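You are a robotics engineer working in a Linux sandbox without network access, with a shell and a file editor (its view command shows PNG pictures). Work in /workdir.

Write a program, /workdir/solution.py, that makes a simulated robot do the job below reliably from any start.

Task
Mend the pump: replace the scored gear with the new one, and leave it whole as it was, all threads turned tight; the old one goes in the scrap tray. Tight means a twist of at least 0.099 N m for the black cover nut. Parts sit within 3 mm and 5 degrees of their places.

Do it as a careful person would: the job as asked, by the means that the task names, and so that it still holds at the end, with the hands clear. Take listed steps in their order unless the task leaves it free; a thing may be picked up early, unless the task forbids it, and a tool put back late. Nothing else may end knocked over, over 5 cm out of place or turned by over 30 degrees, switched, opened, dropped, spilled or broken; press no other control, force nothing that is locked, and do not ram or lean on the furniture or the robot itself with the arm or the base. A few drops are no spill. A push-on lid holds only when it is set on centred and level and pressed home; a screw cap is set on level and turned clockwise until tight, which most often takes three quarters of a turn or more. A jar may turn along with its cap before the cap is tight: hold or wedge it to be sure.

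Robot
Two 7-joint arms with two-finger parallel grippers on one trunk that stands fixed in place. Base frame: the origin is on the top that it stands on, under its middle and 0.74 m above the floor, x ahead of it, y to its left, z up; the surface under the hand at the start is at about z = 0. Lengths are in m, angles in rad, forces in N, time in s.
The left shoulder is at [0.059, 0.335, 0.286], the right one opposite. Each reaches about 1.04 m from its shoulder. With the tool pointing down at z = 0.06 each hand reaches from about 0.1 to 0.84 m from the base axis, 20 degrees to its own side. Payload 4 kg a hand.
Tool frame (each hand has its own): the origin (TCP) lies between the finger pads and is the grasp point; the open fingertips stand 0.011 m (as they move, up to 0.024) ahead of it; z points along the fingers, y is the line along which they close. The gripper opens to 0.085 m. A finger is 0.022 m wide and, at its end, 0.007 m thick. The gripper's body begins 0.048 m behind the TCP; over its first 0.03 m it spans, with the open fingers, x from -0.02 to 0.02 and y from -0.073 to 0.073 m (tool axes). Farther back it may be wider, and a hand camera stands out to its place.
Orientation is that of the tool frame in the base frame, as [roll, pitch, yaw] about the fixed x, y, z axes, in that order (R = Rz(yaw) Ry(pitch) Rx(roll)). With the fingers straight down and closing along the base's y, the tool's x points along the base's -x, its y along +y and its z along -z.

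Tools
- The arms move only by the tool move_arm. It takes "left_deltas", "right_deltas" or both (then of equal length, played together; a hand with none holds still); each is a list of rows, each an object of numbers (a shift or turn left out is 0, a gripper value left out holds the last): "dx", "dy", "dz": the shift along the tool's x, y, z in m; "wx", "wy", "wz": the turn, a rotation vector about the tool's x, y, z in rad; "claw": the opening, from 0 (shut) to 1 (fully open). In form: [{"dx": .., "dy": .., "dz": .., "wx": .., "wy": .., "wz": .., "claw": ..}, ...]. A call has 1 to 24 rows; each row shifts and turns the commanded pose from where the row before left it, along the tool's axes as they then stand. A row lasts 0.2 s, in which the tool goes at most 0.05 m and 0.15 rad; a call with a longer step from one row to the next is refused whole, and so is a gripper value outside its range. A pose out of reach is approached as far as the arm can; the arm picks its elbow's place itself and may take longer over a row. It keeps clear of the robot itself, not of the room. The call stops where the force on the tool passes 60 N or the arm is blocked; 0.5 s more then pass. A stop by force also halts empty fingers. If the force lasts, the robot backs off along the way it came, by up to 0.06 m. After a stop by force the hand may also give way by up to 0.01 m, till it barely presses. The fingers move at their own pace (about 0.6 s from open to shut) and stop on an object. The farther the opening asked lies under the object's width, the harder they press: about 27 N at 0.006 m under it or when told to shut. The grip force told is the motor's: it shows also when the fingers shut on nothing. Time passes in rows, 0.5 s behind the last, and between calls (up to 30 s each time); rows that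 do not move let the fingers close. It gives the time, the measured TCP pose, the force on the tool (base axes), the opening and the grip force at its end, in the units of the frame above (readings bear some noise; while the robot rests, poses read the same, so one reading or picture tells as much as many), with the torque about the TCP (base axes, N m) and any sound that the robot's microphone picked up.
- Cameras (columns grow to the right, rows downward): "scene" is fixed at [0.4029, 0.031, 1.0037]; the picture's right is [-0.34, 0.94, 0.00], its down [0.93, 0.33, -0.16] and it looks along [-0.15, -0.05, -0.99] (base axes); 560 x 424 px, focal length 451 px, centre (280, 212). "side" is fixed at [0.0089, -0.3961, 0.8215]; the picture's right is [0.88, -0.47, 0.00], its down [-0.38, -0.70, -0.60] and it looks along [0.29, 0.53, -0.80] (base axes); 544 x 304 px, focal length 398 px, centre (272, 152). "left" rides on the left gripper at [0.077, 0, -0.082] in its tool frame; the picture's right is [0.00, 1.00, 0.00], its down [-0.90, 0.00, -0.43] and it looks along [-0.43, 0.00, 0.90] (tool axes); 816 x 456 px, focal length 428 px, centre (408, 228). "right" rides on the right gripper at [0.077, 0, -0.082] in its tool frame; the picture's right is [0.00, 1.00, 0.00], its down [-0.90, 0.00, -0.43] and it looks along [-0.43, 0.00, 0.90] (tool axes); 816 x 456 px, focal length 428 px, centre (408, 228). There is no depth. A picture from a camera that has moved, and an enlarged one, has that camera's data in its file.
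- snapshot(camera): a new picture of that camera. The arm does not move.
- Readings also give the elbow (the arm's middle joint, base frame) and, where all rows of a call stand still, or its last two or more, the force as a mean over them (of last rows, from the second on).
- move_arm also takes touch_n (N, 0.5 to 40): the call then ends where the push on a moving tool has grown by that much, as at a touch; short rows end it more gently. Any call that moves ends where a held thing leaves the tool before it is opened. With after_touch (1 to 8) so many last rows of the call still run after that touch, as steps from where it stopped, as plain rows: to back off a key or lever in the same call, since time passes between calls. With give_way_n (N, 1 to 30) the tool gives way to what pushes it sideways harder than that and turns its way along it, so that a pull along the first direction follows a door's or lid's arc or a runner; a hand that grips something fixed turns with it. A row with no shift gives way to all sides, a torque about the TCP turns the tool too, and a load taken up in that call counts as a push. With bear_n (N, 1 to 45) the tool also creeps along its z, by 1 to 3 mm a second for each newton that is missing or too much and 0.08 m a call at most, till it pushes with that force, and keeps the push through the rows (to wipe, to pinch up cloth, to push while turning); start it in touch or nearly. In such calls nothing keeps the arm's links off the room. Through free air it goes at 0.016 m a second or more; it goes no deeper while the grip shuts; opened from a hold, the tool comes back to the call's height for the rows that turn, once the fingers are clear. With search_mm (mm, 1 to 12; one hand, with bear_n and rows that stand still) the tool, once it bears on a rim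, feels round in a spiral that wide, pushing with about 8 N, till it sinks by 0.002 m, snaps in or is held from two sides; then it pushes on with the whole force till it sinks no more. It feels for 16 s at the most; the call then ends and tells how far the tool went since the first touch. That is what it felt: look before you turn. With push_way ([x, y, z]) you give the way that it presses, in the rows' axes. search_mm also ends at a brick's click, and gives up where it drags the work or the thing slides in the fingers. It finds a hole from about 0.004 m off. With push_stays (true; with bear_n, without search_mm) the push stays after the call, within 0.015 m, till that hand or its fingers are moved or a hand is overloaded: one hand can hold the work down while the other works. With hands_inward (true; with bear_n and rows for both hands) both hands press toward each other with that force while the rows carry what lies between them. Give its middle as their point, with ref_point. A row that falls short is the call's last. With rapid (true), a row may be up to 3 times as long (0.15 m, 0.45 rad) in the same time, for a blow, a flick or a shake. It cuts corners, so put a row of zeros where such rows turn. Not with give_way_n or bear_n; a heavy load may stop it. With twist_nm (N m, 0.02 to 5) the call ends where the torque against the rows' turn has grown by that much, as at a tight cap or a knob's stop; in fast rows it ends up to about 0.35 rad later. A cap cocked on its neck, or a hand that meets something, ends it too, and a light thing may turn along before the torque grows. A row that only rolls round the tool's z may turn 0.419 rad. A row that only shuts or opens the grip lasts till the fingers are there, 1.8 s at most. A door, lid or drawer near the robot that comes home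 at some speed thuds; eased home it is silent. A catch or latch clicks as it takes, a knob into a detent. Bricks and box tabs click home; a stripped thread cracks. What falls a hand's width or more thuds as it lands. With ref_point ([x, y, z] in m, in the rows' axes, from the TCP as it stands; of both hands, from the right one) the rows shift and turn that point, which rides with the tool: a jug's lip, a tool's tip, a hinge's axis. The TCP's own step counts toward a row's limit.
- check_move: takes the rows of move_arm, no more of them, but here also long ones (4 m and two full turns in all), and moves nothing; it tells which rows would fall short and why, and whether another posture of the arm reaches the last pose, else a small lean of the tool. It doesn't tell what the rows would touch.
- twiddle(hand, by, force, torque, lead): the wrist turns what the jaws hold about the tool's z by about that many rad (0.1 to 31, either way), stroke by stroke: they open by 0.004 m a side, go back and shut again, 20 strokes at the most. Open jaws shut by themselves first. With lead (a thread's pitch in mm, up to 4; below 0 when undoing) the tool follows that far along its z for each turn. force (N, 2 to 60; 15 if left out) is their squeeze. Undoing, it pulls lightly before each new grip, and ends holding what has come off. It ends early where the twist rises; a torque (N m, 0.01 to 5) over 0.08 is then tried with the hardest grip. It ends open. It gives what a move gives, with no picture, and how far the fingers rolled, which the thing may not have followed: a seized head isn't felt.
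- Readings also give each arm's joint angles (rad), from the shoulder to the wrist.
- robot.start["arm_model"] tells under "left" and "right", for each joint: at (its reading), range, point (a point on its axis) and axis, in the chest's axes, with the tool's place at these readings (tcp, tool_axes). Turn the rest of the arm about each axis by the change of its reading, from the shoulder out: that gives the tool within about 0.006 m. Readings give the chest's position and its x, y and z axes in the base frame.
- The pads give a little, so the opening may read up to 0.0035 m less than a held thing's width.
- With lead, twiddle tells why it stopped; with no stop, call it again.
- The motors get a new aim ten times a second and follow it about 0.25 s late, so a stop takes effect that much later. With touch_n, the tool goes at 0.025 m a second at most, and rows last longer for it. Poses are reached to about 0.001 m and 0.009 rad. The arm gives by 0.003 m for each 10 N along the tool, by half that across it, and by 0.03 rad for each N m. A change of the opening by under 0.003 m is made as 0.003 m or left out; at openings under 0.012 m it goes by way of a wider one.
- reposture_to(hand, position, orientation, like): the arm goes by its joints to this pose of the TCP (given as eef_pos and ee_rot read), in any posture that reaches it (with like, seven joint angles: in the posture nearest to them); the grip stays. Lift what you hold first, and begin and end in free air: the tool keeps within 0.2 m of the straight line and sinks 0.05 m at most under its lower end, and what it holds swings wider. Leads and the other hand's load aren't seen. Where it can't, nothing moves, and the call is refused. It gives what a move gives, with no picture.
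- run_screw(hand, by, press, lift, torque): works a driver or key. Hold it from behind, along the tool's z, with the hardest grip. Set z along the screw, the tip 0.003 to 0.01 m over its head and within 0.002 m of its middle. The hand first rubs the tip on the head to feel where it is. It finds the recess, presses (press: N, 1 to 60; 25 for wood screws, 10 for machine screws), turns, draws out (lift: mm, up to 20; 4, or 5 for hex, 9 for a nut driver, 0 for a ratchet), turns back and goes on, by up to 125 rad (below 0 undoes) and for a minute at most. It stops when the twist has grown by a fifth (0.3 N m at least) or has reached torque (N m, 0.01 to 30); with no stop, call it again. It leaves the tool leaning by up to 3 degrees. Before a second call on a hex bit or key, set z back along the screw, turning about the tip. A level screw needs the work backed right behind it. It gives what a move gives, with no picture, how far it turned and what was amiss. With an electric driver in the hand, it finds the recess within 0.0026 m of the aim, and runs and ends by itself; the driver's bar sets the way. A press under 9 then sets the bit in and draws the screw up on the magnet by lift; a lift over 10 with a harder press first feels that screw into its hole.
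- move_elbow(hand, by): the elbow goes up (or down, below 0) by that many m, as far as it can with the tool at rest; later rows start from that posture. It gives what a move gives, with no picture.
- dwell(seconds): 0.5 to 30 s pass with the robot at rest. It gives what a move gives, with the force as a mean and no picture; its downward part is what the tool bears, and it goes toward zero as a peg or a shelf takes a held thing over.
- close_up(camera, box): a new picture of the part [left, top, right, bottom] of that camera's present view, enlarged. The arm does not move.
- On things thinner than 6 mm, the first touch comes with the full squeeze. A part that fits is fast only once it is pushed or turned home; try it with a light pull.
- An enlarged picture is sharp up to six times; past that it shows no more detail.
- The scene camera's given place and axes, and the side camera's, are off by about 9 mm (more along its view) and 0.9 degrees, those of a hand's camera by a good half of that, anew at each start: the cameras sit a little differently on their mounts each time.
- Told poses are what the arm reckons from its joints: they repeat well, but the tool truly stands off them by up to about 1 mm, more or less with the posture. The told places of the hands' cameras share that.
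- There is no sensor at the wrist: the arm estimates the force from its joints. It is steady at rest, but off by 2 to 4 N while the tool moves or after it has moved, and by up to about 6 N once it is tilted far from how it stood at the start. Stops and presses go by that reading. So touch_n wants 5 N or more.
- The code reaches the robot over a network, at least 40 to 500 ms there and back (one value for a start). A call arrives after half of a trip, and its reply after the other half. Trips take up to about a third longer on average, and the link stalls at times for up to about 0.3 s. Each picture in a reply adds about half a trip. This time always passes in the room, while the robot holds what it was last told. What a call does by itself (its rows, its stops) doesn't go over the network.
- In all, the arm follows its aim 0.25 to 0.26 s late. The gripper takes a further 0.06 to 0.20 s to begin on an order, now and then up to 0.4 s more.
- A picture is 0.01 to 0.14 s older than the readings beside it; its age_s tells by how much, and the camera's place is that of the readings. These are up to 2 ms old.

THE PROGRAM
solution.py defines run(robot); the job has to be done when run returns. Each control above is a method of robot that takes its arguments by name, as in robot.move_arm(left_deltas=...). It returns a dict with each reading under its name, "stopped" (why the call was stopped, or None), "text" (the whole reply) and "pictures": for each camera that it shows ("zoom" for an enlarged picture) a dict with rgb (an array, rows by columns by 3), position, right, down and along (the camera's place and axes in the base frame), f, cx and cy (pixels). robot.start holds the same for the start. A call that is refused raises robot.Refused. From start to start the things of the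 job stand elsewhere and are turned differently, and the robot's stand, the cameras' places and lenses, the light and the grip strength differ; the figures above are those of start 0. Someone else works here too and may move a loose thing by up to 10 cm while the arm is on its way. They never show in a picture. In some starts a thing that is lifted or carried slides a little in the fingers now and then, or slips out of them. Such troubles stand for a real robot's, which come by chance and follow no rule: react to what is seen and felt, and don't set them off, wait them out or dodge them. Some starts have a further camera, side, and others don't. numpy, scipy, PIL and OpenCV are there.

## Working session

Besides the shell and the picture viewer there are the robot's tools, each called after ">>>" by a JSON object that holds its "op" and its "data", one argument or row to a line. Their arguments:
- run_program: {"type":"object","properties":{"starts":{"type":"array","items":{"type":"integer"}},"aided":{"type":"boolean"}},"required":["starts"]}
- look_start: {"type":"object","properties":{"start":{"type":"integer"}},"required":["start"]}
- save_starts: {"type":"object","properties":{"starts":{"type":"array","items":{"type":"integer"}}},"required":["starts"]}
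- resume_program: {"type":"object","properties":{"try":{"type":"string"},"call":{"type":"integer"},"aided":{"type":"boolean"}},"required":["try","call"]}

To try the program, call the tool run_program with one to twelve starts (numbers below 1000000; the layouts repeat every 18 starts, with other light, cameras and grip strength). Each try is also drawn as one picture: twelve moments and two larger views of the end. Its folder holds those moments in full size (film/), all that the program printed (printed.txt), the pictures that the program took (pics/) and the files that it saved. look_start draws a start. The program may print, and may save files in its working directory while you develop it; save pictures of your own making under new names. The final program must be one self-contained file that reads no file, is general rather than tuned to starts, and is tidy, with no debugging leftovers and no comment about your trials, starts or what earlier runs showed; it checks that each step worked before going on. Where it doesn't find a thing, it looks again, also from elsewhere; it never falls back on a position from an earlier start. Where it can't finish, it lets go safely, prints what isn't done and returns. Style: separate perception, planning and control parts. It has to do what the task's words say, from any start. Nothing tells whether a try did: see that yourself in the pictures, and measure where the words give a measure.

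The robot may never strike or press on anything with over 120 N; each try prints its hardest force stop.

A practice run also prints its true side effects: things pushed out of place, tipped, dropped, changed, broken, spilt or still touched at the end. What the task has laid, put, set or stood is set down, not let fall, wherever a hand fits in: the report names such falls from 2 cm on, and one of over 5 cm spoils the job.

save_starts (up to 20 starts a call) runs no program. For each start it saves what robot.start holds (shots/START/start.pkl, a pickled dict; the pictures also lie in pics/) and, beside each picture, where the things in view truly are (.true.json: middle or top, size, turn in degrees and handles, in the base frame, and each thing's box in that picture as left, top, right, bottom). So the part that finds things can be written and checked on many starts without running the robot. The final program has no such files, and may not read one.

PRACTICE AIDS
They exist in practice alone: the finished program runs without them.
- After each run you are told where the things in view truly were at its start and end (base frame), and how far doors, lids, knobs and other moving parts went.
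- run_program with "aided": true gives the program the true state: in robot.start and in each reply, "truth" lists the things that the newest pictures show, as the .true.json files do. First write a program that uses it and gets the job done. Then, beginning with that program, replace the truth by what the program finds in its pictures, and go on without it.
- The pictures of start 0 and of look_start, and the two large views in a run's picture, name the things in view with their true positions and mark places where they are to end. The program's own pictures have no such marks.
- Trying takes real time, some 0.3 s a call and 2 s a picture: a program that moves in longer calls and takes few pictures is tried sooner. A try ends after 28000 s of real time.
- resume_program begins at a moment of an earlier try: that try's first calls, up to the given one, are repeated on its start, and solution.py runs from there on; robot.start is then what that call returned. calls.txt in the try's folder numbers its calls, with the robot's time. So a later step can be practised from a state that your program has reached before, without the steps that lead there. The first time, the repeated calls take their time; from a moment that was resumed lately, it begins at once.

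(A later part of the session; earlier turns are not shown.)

```bash
cd /workdir && sed -n '/^def run/,$p' solution.py; for s in 4 0; do echo == $s; cut -c1-220 runs/013_start$s/log.txt | head -70; done
```

```text
def run(robot):
    L=Arm(robot,'left');Rr=Arm(robot,'right');h=math.pi/2
    T=robot.snapshot(camera='scene')['truth']
    C=np.array([t for t in T if t['name']=='gear pump body'][0]['centre']);C[2]=0
    for t in T:
        if 'centre' in t: STATE[t['name']]=t
    Rr.go([Rr.p[0],Rr.p[1],0.42]);Rr.go([0.42,-0.40,0.45]);L.upd(Rr.rep)
    L.go([L.p[0],L.p[1],0.38])
    calib(L,C,1)
    L.go([0.42,0.40,0.45],down(h));up(L);Rr.upd(L.rep)
    calib(Rr,C,-1)
    A=Rr;A.go(C+[0,0.1,0.22],down(-h),claw=0.03);up(A)
    spots=[C+[0.05,0.19,0.014],C+[0.14,0,0],C+[0.06,0.17,0.014],C+[0.14,0.03,0]]
    for k,S in enumerate(spots):
        g=tr(A,'before')
        for j in range(3):
            if g['tilt']>5: log('TIPPED');A.look('tipped');return
            G=np.array(g['centre']);A.go([G[0],G[1],0.19],claw=0.03);A.go(G+[0,0,0.075]);sync(A)
            g=tr(A,'over')
            if np.linalg.norm(np.array(g['centre'])-G)<0.002: break
            log('MOVED')
        if k<2: A.look(f'gear{k}',G,100)
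        A.go(G+[0,0,0.029],step=0.01,touch_n=8);tr(A,'down');A.grip(0);tr(A,'gripped')
        A.go([G[0],G[1],0.19],step=0.02);tr(A,'lifted')
        if k<2: A.look(f'gearheld{k}',A.p-[0,0,0.03],100)
        A.go([S[0],S[1],0.19],step=0.03);g=tr(A,'carried')
        if A.w<0.005: log('LOST');A.look('lost');A.grip(0.03);continue
        A.go(S+[0,0,0.07],step=0.02);tr(A,'low')
        A.go(S+[0,0,0.045],step=0.002,touch_n=5);tr(A,'set');A.grip(0.03);A.go([S[0],S[1],0.19])
    tr(A,'end')
== 4
r go t 1.4 p [ 0.4221 -0.342   0.4201] err mm [0.  0.3 0.1] mrad [ 0  0 -1] w 0.0851 ff 0.0 F [-1.1 -0.9 -0.4] Tz -0.03 q [ 2.07 -0.56  1.36  1.4   0.56  1.83  2.55]
r go t 2.4 p [ 0.4202 -0.401   0.4502] err mm [ 0.2 -1.   0.2] mrad [-6  0  1] w 0.0851 ff 0.0 F [-0.8 -1.5  0.1] Tz -0.11 q [ 1.98 -0.58  1.33  1.28  0.61  1.94  2.69]
l go t 3.2 p [0.3666 0.0831 0.3795] err mm [-0.1 -0.3 -0.5] mrad [0 2 0] w 0.0851 ff 0.0 F [-0.1  0.3  1.3] Tz 0.08 q [ 0.61  0.19 -0.08  1.41  0.02  1.54  2.45]
l go t 4.5 p [0.3303 0.0202 0.3607] err mm [0.3 0.2 0.7] mrad [1 1 1] w 0.0851 ff 0.1 F [-0.3  1.7  0.6] Tz 0.0 q [ 0.58  0.49 -0.13  1.14 -0.23  1.85  2.41]
l elbow t 5.4 p [0.3302 0.0204 0.3606] err mm [0.2 0.4 0.6] mrad [3 3 1] w 0.0851 ff 0.2 F [-0.1  1.7  0.4] Tz -0.01 q [ 0.58  0.49 -0.13  1.15 -0.24  1.85  2.42]
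  elbow [0.2269, 0.2271, 0.6581]
l go t 7.3 p [ 0.2997 -0.0173  0.2504] err mm [-0.3  0.7  0.4] mrad [ 0 -2  2] w 0.04 ff 0.1 F [ 1.3 -0.1  0.2] Tz 0.01 q [ 0.98  0.32  0.03  1.66 -0.01  1.16  1.69]
l elbow t 8.2 p [ 0.2997 -0.0173  0.2503] err mm [-0.3  0.7  0.3] mrad [ 0 -2  2] w 0.04 ff 0.0 F [1.2 0.  0. ] Tz 0.01 q [ 0.98  0.32  0.03  1.66 -0.01  1.16  1.69]
  elbow [0.1378, 0.2222, 0.685]
l grip t 10.1 p [ 0.2997 -0.0173  0.2502] err mm [-0.3  0.7  0.2] mrad [ 0 -2  2] w 0.0848 ff 0.1 F [1.2 0.  0. ] Tz 0.01 q [ 0.98  0.32  0.03  1.66 -0.01  1.16  1.69]
l go t 11.2 p [ 0.2755 -0.0274  0.1596] err mm [-0.9  0.2 -0.4] mrad [-2 -2  2] w 0.0848 ff 0.1 F [ 1.5 -0.2  1.6] Tz 0.12 q [ 1.02  0.43 -0.    1.83  0.    0.88  1.61]
l go t 14.7 p [ 0.3013 -0.0359  0.1601] err mm [-1.   0.3  0.1] mrad [-2  0  1] w 0.0848 ff 0.2 F [ 0.5  1.6 -1.4] Tz -0.11 q [ 1.25  0.48  0.39  1.77 -0.22  0.94  0.37]
l go t 18.2 p [ 0.3126 -0.0105  0.1605] err mm [-0.1  0.5  0.5] mrad [-4 -2 -2] w 0.0848 ff 0.1 F [-0.9 -0.8  0. ] Tz 0.06 q [ 1.46  0.52  0.78  1.83 -0.44  0.97 -0.86]
l go t 22.4 p [0.2935 0.0331 0.1256] err mm [-0.5  0.1  0.6] mrad [-2  0  5] w 0.0196 ff 0.1 F [ 1.6 -0.3  1.3] Tz -0.09 q [ 1.2   0.43  0.4   2.02 -0.24  0.74  0.4 ]
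l go t 24.1 p [0.2939 0.0335 0.2004] err mm [-0.1  0.5  0.4] mrad [-2  2  4] w 0.0196 ff 0.1 F [-0.2  0.1 -0.1] Tz -0.04 q [ 1.24  0.3   0.43  1.9  -0.15  0.97  0.31]
l go t 27.2 p [0.4205 0.4005 0.4499] err mm [ 0.5  0.5 -0.1] mrad [4 2 5] w 0.0196 ff 0.0 F [-0.5  0.4  0.3] Tz 0.09 q [ 0.52  0.17  0.91  1.27 -0.14  1.76  1.93]
l elbow t 28.1 p [0.4205 0.4    0.4496] err mm [ 0.5 -0.  -0.4] mrad [4 2 5] w 0.0196 ff 0.0 F [-0.5  0.4  0.3] Tz 0.09 q [ 0.52  0.16  0.91  1.28 -0.13  1.76  1.93]
  elbow [0.128, 0.3, 0.6998]
r go t 31.3 p [ 0.3382 -0.0522  0.3678] err mm [  8.2 -32.2   7.8] mrad [ -6 -38  -2] w 0.0851 ff 0.0 F [ 0.6 -0.3  0.5] Tz 0.01 q [ 3.06 -0.84  1.54  1.23  0.46  1.92  1.77]
r elbow t 32.4 p [ 0.3383 -0.0522  0.368 ] err mm [  8.3 -32.2   8. ] mrad [ -6 -40  -2] w 0.0851 ff 0.0 F [1.2 0.1 0.3] Tz -0.01 q [ 3.06 -0.76  1.69  1.23  0.37  1.87  1.88]
  elbow [0.345, -0.3411, 0.5959]
r go t 34.4 p [ 0.3127 -0.0497  0.2571] err mm [ 12.7 -31.7   7.1] mrad [-23 -33   4] w 0.0395 ff 0.1 F [-1.7 -1.6 -1.5] Tz -0.07 q [ 3.   -0.44  1.82  1.83  0.49  1.21  1.3 ]
r elbow t 35.4 p [ 0.3128 -0.0497  0.2571] err mm [ 12.8 -31.7   7.1] mrad [-23 -32   4] w 0.0395 ff 0.0 F [-1.2 -1.8 -1.3] Tz -0.28 q [ 3.02 -0.41  1.87  1.83  0.46  1.2   1.34]
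  elbow [0.222, -0.336, 0.6741]
r grip t 37.2 p [ 0.3128 -0.0497  0.257 ] err mm [ 12.8 -31.7   7. ] mrad [-23 -32   4] w 0.0851 ff 0.0 F [-1.3 -1.7 -1.2] Tz -0.28 q [ 3.02 -0.41  1.87  1.83  0.46  1.2   1.34]
r go t 38.6 p [ 0.3    -0.0426  0.1969] err mm [ 23.6 -34.2  36.9] mrad [-23 -30   4] w 0.0851 ff 0.1 F [-0.4 -0.7  1.3] Tz 0.11 q [ 3.06 -0.72  1.65  1.96  0.81  1.23  0.92]
r go t 41.8 p [ 0.3188 -0.0379  0.1982] err mm [ 16.5 -38.1  38.2] mrad [ -39   22 -466] w 0.0851 ff 0.1 F [-0.6 -0.7 -0.2] Tz -0.17 q [ 3.06 -0.73  1.67  1.92  0.82  1.24 -0.06]
r go t 45.2 p [ 0.3395 -0.0556  0.1989] err mm [ 26.8 -30.6  38.9] mrad [  20   39 -471] w 0.0851 ff 0.0 F [-1.5 -1.   0.5] Tz -0.11 q [ 3.06 -0.53  1.95  1.92  0.6   1.06 -1.24]
r go t 48.2 p [ 0.3223 -0.0385  0.1847] err mm [ 28.3 -71.5  59.7] mrad [-17  36 357] w 0.0199 ff 0.0 F [-0.6 -1.6 -1.6] Tz 0.08 q [ 3.06 -0.82  1.62  1.94  0.91  1.28 -1.06]
r go t 49.8 p [ 0.3196 -0.0397  0.2599] err mm [ 25.6 -72.7  59.9] mrad [-18  40 361] w 0.0199 ff 0.1 F [-1.  -0.7 -0.3] Tz -0.13 q [ 3.   -0.74  1.49  1.8   0.78  1.44 -0.97]
r go t 50.8 p [ 0.327  -0.0209  0.2686] err mm [  33.  -102.9   48.6] mrad [-31  30 665] w 0.03 ff 0.0 F [-1.3 -1.5 -0.3] Tz -0.12 q [ 3.06 -0.64  1.64  1.73  0.69  1.38 -0.63]
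r elbow t 51.7 p [ 0.3269 -0.0212  0.2687] err mm [  32.9 -103.2   48.7] mrad [-30  33 665] w 0.03 ff 0.1 F [-1.5 -1.6 -0.3] Tz -0.1 q [ 3.06 -0.64  1.64  1.73  0.69  1.38 -0.63]
  elbow [0.3071, -0.338, 0.6261]
TR before 51.7 rel mm [-127.  189. -232.] [0.2, 0.168, 0.037] yaw 67.0 tilt 0 w 0.03 0.1 | [[0.296, -0.247], [0.296, 0.175]] []
r go t 52.6 p [ 0.3273 -0.0196  0.2679] err mm [ 127.3 -187.6   77.9] mrad [-32  32 667] w 0.03 ff 0.2 F [-0.8 -1.7 -0.8] Tz -0.13 q [ 3.06 -0.69  1.59  1.73  0.74  1.42 -0.68]
r go t 53.4 p [ 0.3282 -0.0188  0.2598] err mm [ 128.2 -186.8  147.8] mrad [-29  41 667] w 0.03 ff 0.0 F [-1.3 -1.6 -1.2] Tz -0.09 q [ 3.06 -0.7   1.6   1.75  0.75  1.39 -0.69]
TR over 53.4 rel mm [-128.  187. -223.] [0.2, 0.168, 0.037] yaw 67.0 tilt 0 w 0.03 0.0 | [[0.296, -0.247], [0.296, 0.175]] []
r go t 55.0 p [ 0.3292 -0.0189  0.2588] err mm [ 129.2 -186.9  192.8] mrad [-19  29 467] w 0.03 ff 0.1 F [-1.1 -1.9 -1.3] Tz -0.05 q [ 3.06 -0.71  1.59  1.75  0.76  1.4  -0.69]
TR down 55.0 rel mm [-129.  187. -222.] [0.2, 0.168, 0.037] yaw 67.0 tilt 0 w 0.03 0.1 | [[0.296, -0.247], [0.296, 0.175]] []
r grip t 56.2 p [ 0.3289 -0.0186  0.2588] err mm [ 128.9 -186.6  192.8] mrad [-22  35 467] w 0.0 ff 20.6 F [-1.1 -1.5  0. ] Tz -0.04 q [ 3.06 -0.7   1.59  1.75  0.76  1.39 -0.7 ]
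TR gripped 56.2 rel mm [-129.  187. -222.] [0.2, 0.168, 0.037] yaw 67.0 tilt 0 w 0.0 20.6 | [[0.296, -0.247], [0.296, 0.175]] []
r go t 58.3 p [ 0.3249 -0.0222  0.3834] err mm [ 124.9 -190.2  193.4] mrad [-22  37 467] w 0.0 ff 20.8 F [ 1.3 -0.3 -2.6] Tz 0.0 q [ 3.04 -0.58  1.48  1.45  0.63  1.69 -0.56]
TR lifted 58.3 rel mm [-125.  190. -346.] [0.2, 0.168, 0.037] yaw 67.0 tilt 0 w 0.0 20.8 | [[0.296, -0.247], [0.296, 0.175]] []
r go t 60.7 p [ 0.4553 -0.0844  0.3848] err mm [ 111.3 -256.4  194.8] mrad [-21  36 467] w 0.0 ff 20.7 F [-1.   0.   0.9] Tz 0.05 q [ 2.93 -0.73  1.52  1.24  0.78  1.8  -0.26]
TR carried 60.7 rel mm [-255.  252. -348.] [0.2, 0.168, 0.037] yaw 67.0 tilt 0 w 0.0 20.7 | [[0.296, -0.247], [0.296, 0.175]] []
LOST
r grip t 62.3 p [ 0.455  -0.0842  0.385 ] err mm [ 111.  -256.2  195. ] mrad [-24  35 467] w 0.03 ff 0.0 F [-0.9  0.1  0.7] Tz 0.04 q [ 2.93 -0.72  1.52  1.25  0.79  1.79 -0.27]
TR before 62.3 rel mm [-255.  252. -348.] [0.2, 0.168, 0.037] yaw 67.0 tilt 0 w 0.03 0.0 | [[0.296, -0.247], [0.296, 0.175]] []
r go t 63.9 p [ 0.3246 -0.022   0.3831] err mm [ 124.6 -190.   193.1] mrad [-26  36 467] w 0.03 ff 0.0 F [ 0.5 -0.5 -1. ] Tz -0.02 q [ 3.04 -0.59  1.47  1.44  0.64  1.69 -0.57]
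r go t 64.9 p [ 0.327  -0.0193  0.305 ] err mm [ 127.  -187.3  193. ] mrad [-23  33 467] w 0.03 ff 0.1 F [-1.1  0.8  0.2] Tz 0.06 q [ 3.04 -0.65  1.54  1.65  0.7   1.49 -0.64]
TR over 64.9 rel mm [-127.  187. -268.] [0.2, 0.168, 0.037] yaw 67.0 tilt 0 w 0.03 0.1 | [[0.296, -0.247], [0.296, 0.175]] []
r go t 66.8 p [ 0.3265 -0.0131  0.2974] err mm [ 126.5 -181.1  231.4] mrad [-16  25 334] w 0.03 ff 0.1 F [-0.6 -0.6  0.1] Tz 0.02 q [ 3.06 -0.64  1.58  1.66  0.69  1.46 -0.65]
TR down 66.8 rel mm [-126.  181. -260.] [0.2, 0.168, 0.037] yaw 67.0 tilt 0 w 0.03 0.1 | [[0.296, -0.247], [0.296, 0.175]] []
r grip t 68.2 p [ 0.3265 -0.0132  0.2974] err mm [ 126.5 -181.2  231.4] mrad [-16  25 334] w 0.0 ff 22.5 F [-0.6 -0.6  0.2] Tz 0.0 q [ 3.06 -0.64  1.58  1.66  0.69  1.46 -0.65]
TR gripped 68.2 rel mm [-126.  181. -260.] [0.2, 0.168, 0.037] yaw 67.0 tilt 0 w 0.0 22.5 | [[0.296, -0.247], [0.296, 0.175]] []
r go t 70.2 p [ 0.3252 -0.0159  0.4057] err mm [ 125.2 -183.9  215.7] mrad [-14  35 334] w 0.0 ff 21.7 F [ 0.1 -1.2  0.5] Tz -0.16 q [ 3.06 -0.49  1.6   1.36  0.54  1.69 -0.47]
TR lifted 70.2 rel mm [-125.  184. -369.] [0.2, 0.168, 0.037] yaw 67.0 tilt 0 w 0.0 21.7 | [[0.296, -0.247], [0.296, 0.175]] []
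r go t 73.7 p [ 0.4854 -0.2694  0.4012] err mm [  51.4 -251.4  211.2] mrad [-14  35 334] w 0.0 ff 21.5 F [-0.9 -1.1 -1.2] Tz 0.08 q [ 2.41 -0.7   1.4   1.31  0.73  1.81  0.1 ]
TR carried 73.7 rel mm [-285.  437. -364.] [0.2, 0.168, 0.037] yaw 67.0 tilt 0 w 0.0 21.5 | [[0.296, -0.247], [0.296, 0.175]] []
LOST
r grip t 75.3 p [ 0.4852 -0.2689  0.4013] err mm [  51.2 -250.9  211.3] mrad [-16  34 334] w 0.03 ff 0.0 F [-0.9 -1.  -1.2] Tz 0.08 q [ 2.41 -0.7   1.4   1.31  0.73  1.81  0.1 ]
TR before 75.3 rel mm [-285.  437. -364.] [0.2, 0.168, 0.037] yaw 67.0 tilt 0 w 0.03 0.0 | [[0.296, -0.247], [0.296, 0.175]] []
r go t 77.7 p [ 0.3255 -0.0159  0.4049] err mm [ 125.5 -183.9  214.9] mrad [-15  34 335] w 0.03 ff 0.1 F [-0.9 -1.6 -1.7] Tz -0.1 q [ 3.06 -0.49  1.6   1.37  0.54  1.68 -0.47]
r go t 78.7 p [ 0.3274 -0.0132  0.3279] err mm [ 127.4 -181.2  215.9] mrad [-15  34 335] w 0.03 ff 0.1 F [-1.1 -1.9 -1.2] Tz 0.14 q [ 3.05 -0.55  1.64  1.59  0.59  1.47 -0.54]
TR over 78.7 rel mm [-127.  181. -291.] [0.2, 0.168, 0.037] yaw 67.0 tilt 0 w 0.03 0.1 | [[0.296, -0.247], [0.296, 0.175]] []
r go t 80.0 p [ 0.3272 -0.0084  0.3203] err mm [ 127.2 -176.4  254.3] mrad [ -6  32 236] w 0.03 ff 0.0 F [-0.7 -2.1 -0.5] Tz -0.02 q [ 3.06 -0.53  1.68  1.6   0.57  1.43 -0.52]
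TR down 80.0 rel mm [-127.  176. -283.] [0.2, 0.168, 0.037] yaw 67.0 tilt 0 w 0.03 0.0 | [[0.296, -0.247], [0.296, 0.175]] []
r grip t 81.1 p [ 0.3272 -0.0084  0.3202] err mm [ 127.2 -176.4  254.2] mrad [ -5  32 237] w 0.0 ff 21.6 F [-0.7 -2.2 -0.5] Tz -0.03 q [ 3.06 -0.53  1.68  1.6   0.57  1.43 -0.52]
TR gripped 81.1 rel mm [-127.  176. -283.] [0.2, 0.168, 0.037] yaw 67.0 tilt 0 w 0.0 21.6 | [[0.296, -0.247], [0.296, 0.175]] []
r go t 83.0 p [ 0.3251 -0.0131  0.4091] err mm [ 125.1 -181.1  219.1] mrad [ -4  37 236] w 0.0 ff 21.7 F [-0.5 -1.1 -0.3] Tz -0.11 q [ 3.06 -0.47  1.63  1.36  0.51  1.67 -0.44]
== 0
r go t 1.3 p [ 0.4142 -0.2004  0.4203] err mm [0.1 0.  0.3] mrad [-1 -3  0] w 0.0853 ff 0.0 F [-0.6 -0.8 -1. ] Tz -0.03 q [-0.43  0.3  -1.11  1.31  0.27  1.69  2.52]
r go t 3.9 p [ 0.4195 -0.3994  0.4493] err mm [-0.5  0.6 -0.7] mrad [1 0 0] w 0.0853 ff 0.1 F [-0.9  0.4  0.3] Tz 0.02 q [-1.    0.29 -1.16  1.23  0.27  1.78  3.06]
l go t 5.0 p [0.4184 0.1918 0.3805] err mm [0.1 0.9 0.5] mrad [ 1 -2  0] w 0.0853 ff 0.0 F [-2.3 -1.7  1.1] Tz -0.03 q [-0.17  0.22 -0.69  1.42  0.14  1.54  2.63]
l go t 6.8 p [0.3297 0.0199 0.36  ] err mm [-0.3 -0.1  0. ] mrad [-1 -3  0] w 0.0853 ff 0.1 F [-1.  -2.4  2.2] Tz 0.02 q [ 0.28  0.58 -0.74  1.13  0.02  1.82  2.17]
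l elbow t 8.7 p [0.3294 0.0198 0.3602] err mm [-0.6 -0.2  0.2] mrad [-3 -2  0] w 0.0853 ff 0.0 F [ 0.9 -3.3  2.8] Tz -0.1 q [ 0.52  0.5  -0.24  1.14 -0.19  1.84  2.37]
  elbow [0.235, 0.2359, 0.657]
l go t 11.0 p [0.2995 0.0519 0.2506] err mm [-0.5 -0.1  0.6] mrad [-6  2  2] w 0.0403 ff 0.0 F [-0.4 -0.8 -0.5] Tz 0.11 q [ 0.76  0.21 -0.11  1.82  0.03  1.12  1.76]
l elbow t 12.0 p [0.2997 0.0518 0.2505] err mm [-0.3 -0.2  0.5] mrad [-6  2  2] w 0.0403 ff 0.0 F [-0.5 -0.8 -0.4] Tz 0.11 q [ 0.76  0.21 -0.11  1.81  0.03  1.12  1.76]
  elbow [0.1272, 0.273, 0.697]
l grip t 14.4 p [0.2997 0.0518 0.2505] err mm [-0.3 -0.2  0.5] mrad [-6  2  2] w 0.0853 ff 0.0 F [-0.5 -0.8 -0.3] Tz 0.11 q [ 0.76  0.21 -0.11  1.82  0.03  1.12  1.76]
l go t 15.8 p [0.276  0.0427 0.1599] err mm [-0.4  0.3 -0.1] mrad [-7  2  2] w 0.0853 ff 0.0 F [-2.1 -1.   1.1] Tz 0.17 q [ 0.81  0.33 -0.14  2.    0.06  0.82  1.66]
l go t 19.6 p [0.302  0.0344 0.1606] err mm [-0.3  0.6  0.6] mrad [-6  0 -3] w 0.0853 ff 0.2 F [-1.1 -0.2 -0.1] Tz 0.07 q [ 1.04  0.36  0.21  1.95 -0.1   0.85  0.37]
l go t 23.4 p [0.3119 0.0597 0.16  ] err mm [-0.8  0.7  0. ] mrad [ 1 -2  2] w 0.0853 ff 0.1 F [-0.2 -0.2  1.3] Tz 0.12 q [ 1.27  0.37  0.59  2.   -0.27  0.86 -0.88]
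l go t 28.3 p [0.2933 0.1033 0.1251] err mm [-0.7  0.3  0.1] mrad [ 4 -2  2] w 0.02 ff 0.0 F [ 1.2 -0.5  1.3] Tz 0.06 q [ 0.96  0.33  0.23  2.17 -0.12  0.66  0.41]
l go t 30.3 p [0.2933 0.1037 0.2005] err mm [-0.7  0.7  0.5] mrad [ 4  0 -2] w 0.02 ff 0.0 F [-1.1 -0.8  1.9] Tz 0.06 q [ 0.98  0.18  0.25  2.05 -0.05  0.92  0.34]
l go t 33.2 p [0.4201 0.4007 0.4504] err mm [0.1 0.7 0.4] mrad [2 3 2] w 0.02 ff 0.1 F [-0.3  1.6  0. ] Tz -0.02 q [ 0.39  0.15  0.73  1.27 -0.1   1.76  1.89]
l elbow t 34.2 p [0.4206 0.4    0.4495] err mm [ 0.6 -0.  -0.5] mrad [-1 -4  2] w 0.02 ff 0.0 F [-0.7 -0.2  1.8] Tz 0.04 q [ 0.4   0.15  0.73  1.27 -0.1   1.76  1.88]
  elbow [0.1241, 0.3112, 0.701]
r go t 37.1 p [ 0.33   -0.0192  0.3594] err mm [-0.   0.8 -0.6] mrad [ 2 -3 -1] w 0.0853 ff 0.0 F [ 0.3  0.3 -0.3] Tz 0.0 q [ 0.18  0.66 -1.01  1.13  0.15  1.83  2.04]
r elbow t 39.4 p [ 0.3293 -0.0198  0.3596] err mm [-0.7  0.2 -0.4] mrad [ 0 -2 -1] w 0.0853 ff 0.0 F [-0.9 -0.5 -0.1] Tz 0.05 q [ 0.5   0.5  -0.28  1.15 -0.18  1.83  2.36]
  elbow [0.2379, -0.239, 0.6561]
r go t 42.5 p [0.3    0.0507 0.2501] err mm [-0.  -1.3  0.1] mrad [0 0 1] w 0.0397 ff 0.1 F [-2.2  0.5 -0.2] Tz -0.02 q [ 0.94  0.39 -0.09  1.56  0.04  1.19  1.6 ]
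r elbow t 43.5 p [0.2999 0.0507 0.2501] err mm [-0.1 -1.3  0.1] mrad [0 0 1] w 0.0397 ff 0.1 F [-2.2  0.4 -0.2] Tz -0.01 q [ 0.95  0.39 -0.09  1.56  0.04  1.19  1.6 ]
  elbow [0.157, -0.2048, 0.6759]
r grip t 45.7 p [0.2999 0.0507 0.2501] err mm [-0.1 -1.3  0.1] mrad [0 0 1] w 0.0847 ff 0.0 F [-2.1  0.5 -0.3] Tz -0.02 q [ 0.95  0.39 -0.09  1.56  0.04  1.19  1.6 ]
r go t 47.0 p [0.276  0.0607 0.1595] err mm [-0.4 -0.9 -0.5] mrad [2 0 1] w 0.0847 ff 0.0 F [-0.7 -1.8 -0.1] Tz 0.01 q [ 0.99  0.49 -0.1   1.73  0.06  0.93  1.52]
r go t 50.9 p [0.3026 0.0692 0.16  ] err mm [ 0.3 -1.  -0. ] mrad [2 3 3] w 0.0847 ff 0.1 F [-0.9 -0.3 -0.6] Tz 0.12 q [ 1.22  0.53  0.3   1.67 -0.18  0.97  0.28]
r go t 54.9 p [0.3122 0.0434 0.1597] err mm [-0.5 -1.6 -0.3] mrad [ 6  0 -4] w 0.0847 ff 0.1 F [-0.8 -0.3  0. ] Tz 0.1 q [ 1.43  0.55  0.68  1.74 -0.41  0.99 -0.95]
r go t 59.9 p [0.2938 0.1022 0.1249] err mm [-0.2 -0.8 -0.1] mrad [ 0 -1 -2] w 0.02 ff 0.1 F [-0.9 -0.7 -0.6] Tz -0.06 q [ 1.24  0.62  0.26  1.62 -0.2   0.92  0.14]
r go t 62.2 p [0.2933 0.1016 0.2001] err mm [-0.7 -1.4  0.1] mrad [0 0 0] w 0.02 ff 0.0 F [-0.6 -0.6 -0.2] Tz -0.02 q [ 1.27  0.53  0.31  1.52 -0.17  1.12  0.12]
r go t 63.6 p [0.2936 0.1504 0.2194] err mm [-0.4 -1.6 -0.6] mrad [-2 -2 -3] w 0.0299 ff 0.1 F [-1.9  0.1  0. ] Tz 0.07 q [ 1.21  0.6   0.16  1.31 -0.09  1.24  0.53]
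r elbow t 64.6 p [0.2935 0.1504 0.2198] err mm [-0.5 -1.6 -0.2] mrad [-2  0  0] w 0.0299 ff 0.1 F [-2.1  0.   0.4] Tz 0.07 q [ 1.21  0.6   0.16  1.31 -0.1   1.24  0.53]
  elbow [0.149, -0.1089, 0.633]
TR before 64.6 rel mm [ -73.   64. -183.] [0.22, 0.214, 0.037] yaw 87.0 tilt 0 w 0.0299 0.1 | [[0.339, -0.168], [0.296, 0.245]] []
r go t 66.2 p [0.2194 0.213  0.19  ] err mm [-0.6 -1.  -0. ] mrad [-4 -2  0] w 0.0299 ff 0.1 F [ 0.2 -1.  -0.4] Tz 0.01 q [ 1.37  0.7   0.17  1.23 -0.11  1.23  0.36]
r go t 67.2 p [0.2196 0.2133 0.112 ] err mm [-0.4 -0.7 -0. ] mrad [-2  0 -1] w 0.0299 ff 0.1 F [-1.4  0.1  0.3] Tz 0.02 q [ 1.36  0.78  0.14  1.33 -0.12  1.03  0.37]
TR over 67.2 rel mm [  0.   1. -75.] [0.22, 0.214, 0.037] yaw 87.0 tilt 0 w 0.0299 0.1 | [[0.339, -0.168], [0.296, 0.245]] []
r go t 71.0 p [0.2192 0.2128 0.0654] err mm [-0.8 -1.2 -0.6] mrad [-1  0  0] w 0.0299 ff 0.0 F [-1.2 -0.6 -0.6] Tz 0.05 q [ 1.35  0.85  0.13  1.38 -0.12  0.93  0.38]
TR down 71.0 rel mm [  1.   1. -28.] [0.22, 0.214, 0.037] yaw 87.0 tilt 0 w 0.0299 0.0 | [[0.339, -0.168], [0.296, 0.245]] []
r grip t 73.3 p [0.2189 0.2134 0.0661] err mm [-1.1 -0.6  0.1] mrad [ 0 -2 -1] w 0.0128 ff 26.6 F [-0.9 -1.2  0.7] Tz 0.05 q [ 1.37  0.85  0.15  1.37 -0.14  0.93  0.39]
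TR gripped 73.3 rel mm [  0.   2. -29.] [0.219, 0.215, 0.037] yaw 87.0 tilt 0 w 0.0128 26.6 | [[0.339, -0.168], [0.296, 0.245]] []
r go t 75.7 p [0.2185 0.2136 0.1898] err mm [-1.5 -0.4 -0.2] mrad [-1  0 -1] w 0.0128 ff 27.0 F [-1.6 -0.4 -2.9] Tz 0.08 q [ 1.36  0.7   0.15  1.23 -0.1   1.22  0.36]
TR lifted 75.7 rel mm [ -1.   1. -29.] [0.218, 0.215, 0.161] yaw 87.0 tilt 0 w 0.0128 27.0 | [[0.339, -0.168], [0.296, 0.245]] []
r go t 78.8 p [0.3431 0.2419 0.1892] err mm [-0.9 -0.1 -0.8] mrad [-1  0 -1] w 0.0128 ff 26.8 F [-1.5 -0.6 -1.3] Tz 0.09 q [ 1.17  0.89  0.16  0.84 -0.13  1.41  0.52]
TR carried 78.8 rel mm [ -0.   1. -28.] [0.343, 0.243, 0.161] yaw 87.0 tilt 0 w 0.0128 26.8 | [[0.339, -0.168], [0.296, 0.245]] []
r go t 80.9 p [0.343  0.242  0.0828] err mm [-1.  -0.  -1.2] mrad [-1  0 -1] w 0.0128 ff 26.0 F [-1.4 -0.6 -2.6] Tz 0.07 q [ 1.17  0.98  0.14  1.01 -0.12  1.16  0.53]
TR low 80.9 rel mm [ -1.   1. -29.] [0.342, 0.243, 0.054] yaw 87.0 tilt 0 w 0.0128 26.0 | [[0.339, -0.168], [0.296, 0.245]] []
STOP stopped in row 12 (right hand): the force on the tool changed by as much as was asked; the commanded pose now lies on the row's line, as far along as the tool got
r go t 84.2 p [0.3426 0.2417 0.0662] err mm [-1.4 -0.3 -0. ] mrad [-1 -2 -1] w 0.0128 ff 26.7 F [-1.7 -1.4 -0.3] Tz 0.09 q [ 1.18  1.    0.16  1.02 -0.14  1.13  0.55]
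TR set 84.2 rel mm [ -1.   1. -29.] [0.342, 0.243, 0.037] yaw 87.0 tilt 0 w 0.0128 26.7 | [[0.339, -0.168], [0.296, 0.245]] ["stopped in row 12 (right hand): the force on the tool changed by as much as was asked; the com
r grip t 85.6 p [0.3428 0.2419 0.0666] err mm [-1.2 -0.1  0.4] mrad [-1  0 -1] w 0.0299 ff 0.0 F [-1.7 -1.2  1.2] Tz 0.07 q [ 1.18  1.    0.16  1.02 -0.14  1.13  0.55]
r go t 87.1 p [0.3429 0.2416 0.1895] err mm [-1.1 -0.4 -0.5] mrad [-1  0  0] w 0.0299 ff 0.1 F [-2.  -0.5  0. ] Tz 0.18 q [ 1.17  0.89  0.15  0.85 -0.12  1.41  0.52]
TR before 87.1 rel mm [   0.    1. -152.] [0.343, 0.243, 0.037] yaw 87.0 tilt 0 w 0.0299 0.1 | [[0.339, -0.168], [0.296, 0.245]] []
r go t 88.2 p [0.3414 0.2426 0.1894] err mm [-1.6 -0.4 -0.6] mrad [-1 -2 -1] w 0.0299 ff 0.0 F [-1.6  0.1  0.3] Tz 0.19 q [ 1.17  0.89  0.15  0.84 -0.12  1.41  0.52]
r go t 89.3 p [0.3417 0.2428 0.1118] err mm [-1.3 -0.2 -0.2] mrad [-1  0 -1] w 0.0299 ff 0.0 F [-1.7  0.2  0.4] Tz 0.15 q [ 1.17  0.95  0.13  0.97 -0.12  1.22  0.52]
TR over 89.3 rel mm [  1.   0. -75.] [0.343, 0.243, 0.037] yaw 87.0 tilt 0 w 0.0299 0.0 | [[0.339, -0.168], [0.296, 0.245]] []
r go t 93.0 p [0.3415 0.2431 0.0655] err mm [-1.5  0.1 -0.5] mrad [ 0 -2 -1] w 0.0299 ff 0.1 F [-0.2 -0.7 -0.9] Tz -0.01 q [ 1.18  1.    0.15  1.02 -0.14  1.13  0.54]
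TR down 93.0 rel mm [  2.  -0. -29.] [0.343, 0.243, 0.037] yaw 87.0 tilt 0 w 0.0299 0.1 | [[0.339, -0.168], [0.296, 0.245]] []
r grip t 94.4 p [0.3418 0.2431 0.0653] err mm [-1.2  0.1 -0.7] mrad [-1  0 -1] w 0.0128 ff 26.3 F [ 0.3 -0.6 -0.6] Tz -0.05 q [ 1.18  1.    0.15  1.02 -0.14  1.13  0.54]
TR gripped 94.4 rel mm [  0.  -0. -28.] [0.342, 0.243, 0.037] yaw 88.0 tilt 0 w 0.0128 26.3 | [[0.339, -0.168], [0.296, 0.245]] []
r go t 96.7 p [0.342  0.2428 0.1894] err mm [-1.  -0.2 -0.6] mrad [ 0 -2 -1] w 0.0128 ff 26.8 F [-2.1  0.  -2.5] Tz 0.02 q [ 1.16  0.89  0.14  0.84 -0.11  1.42  0.52]
TR lifted 96.7 rel mm [  0.   0. -28.] [0.342, 0.243, 0.161] yaw 88.0 tilt 0 w 0.0128 26.8 | [[0.339, -0.168], [0.296, 0.245]] []
r go t 100.3 p [0.4335 0.0515 0.1895] err mm [-0.5 -0.5 -0.5] mrad [-1  0 -1] w 0.0128 ff 27.2 F [-1.6 -0.1 -1.2] Tz 0.04 q [ 0.88  0.62  0.15  1.37 -0.09  1.16  0.85]
TR carried 100.3 rel mm [ -1.   1. -28.] [0.433, 0.052, 0.161] yaw 88.0 tilt 0 w 0.0128 27.2 | [[0.339, -0.168], [0.296, 0.245]] []
r go t 103.5 p [0.4337 0.0516 0.0711] err mm [-0.3 -0.4  1.1] mrad [-1  0  0] w 0.0128 ff 26.8 F [-0.2 -0.6 -1.8] Tz 0.07 q [ 0.87  0.78  0.13  1.51 -0.12  0.87  0.87]
TR low 103.5 rel mm [ -1.   0. -28.] [0.433, 0.052, 0.043] yaw 88.0 tilt 0 w 0.0128 26.8 | [[0.339, -0.168], [0.296, 0.245]] []
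STOP stopped in row 13 (right hand): the force on the tool changed by as much as was asked; the commanded pose now lies on the row's line, as far along as the tool got
r go t 107.2 p [0.4343 0.0515 0.0515] err mm [ 0.3 -0.5 -0. ] mrad [ 0 -2 -1] w 0.0128 ff 26.5 F [-2.6 -0.7 -1.8] Tz -0.01 q [ 0.88  0.81  0.15  1.52 -0.14  0.83  0.89]
TR set 107.2 rel mm [ -0.   1. -28.] [0.434, 0.052, 0.023] yaw 88.0 tilt 0 w 0.0128 26.5 | [[0.339, -0.168], [0.296, 0.245]] ["stopped in row 13 (right hand): the force on the tool changed by as much as was asked; the co
r grip t 109.2 p [0.4336 0.0514 0.0504] err mm [-0.4 -0.6 -1.1] mrad [-1  0 -1] w 0.0299 ff 0.1 F [-2.6  0.1 -0.5] Tz -0.02 q [ 0.88  0.81  0.15  1.52 -0.14  0.82  0.89]
```

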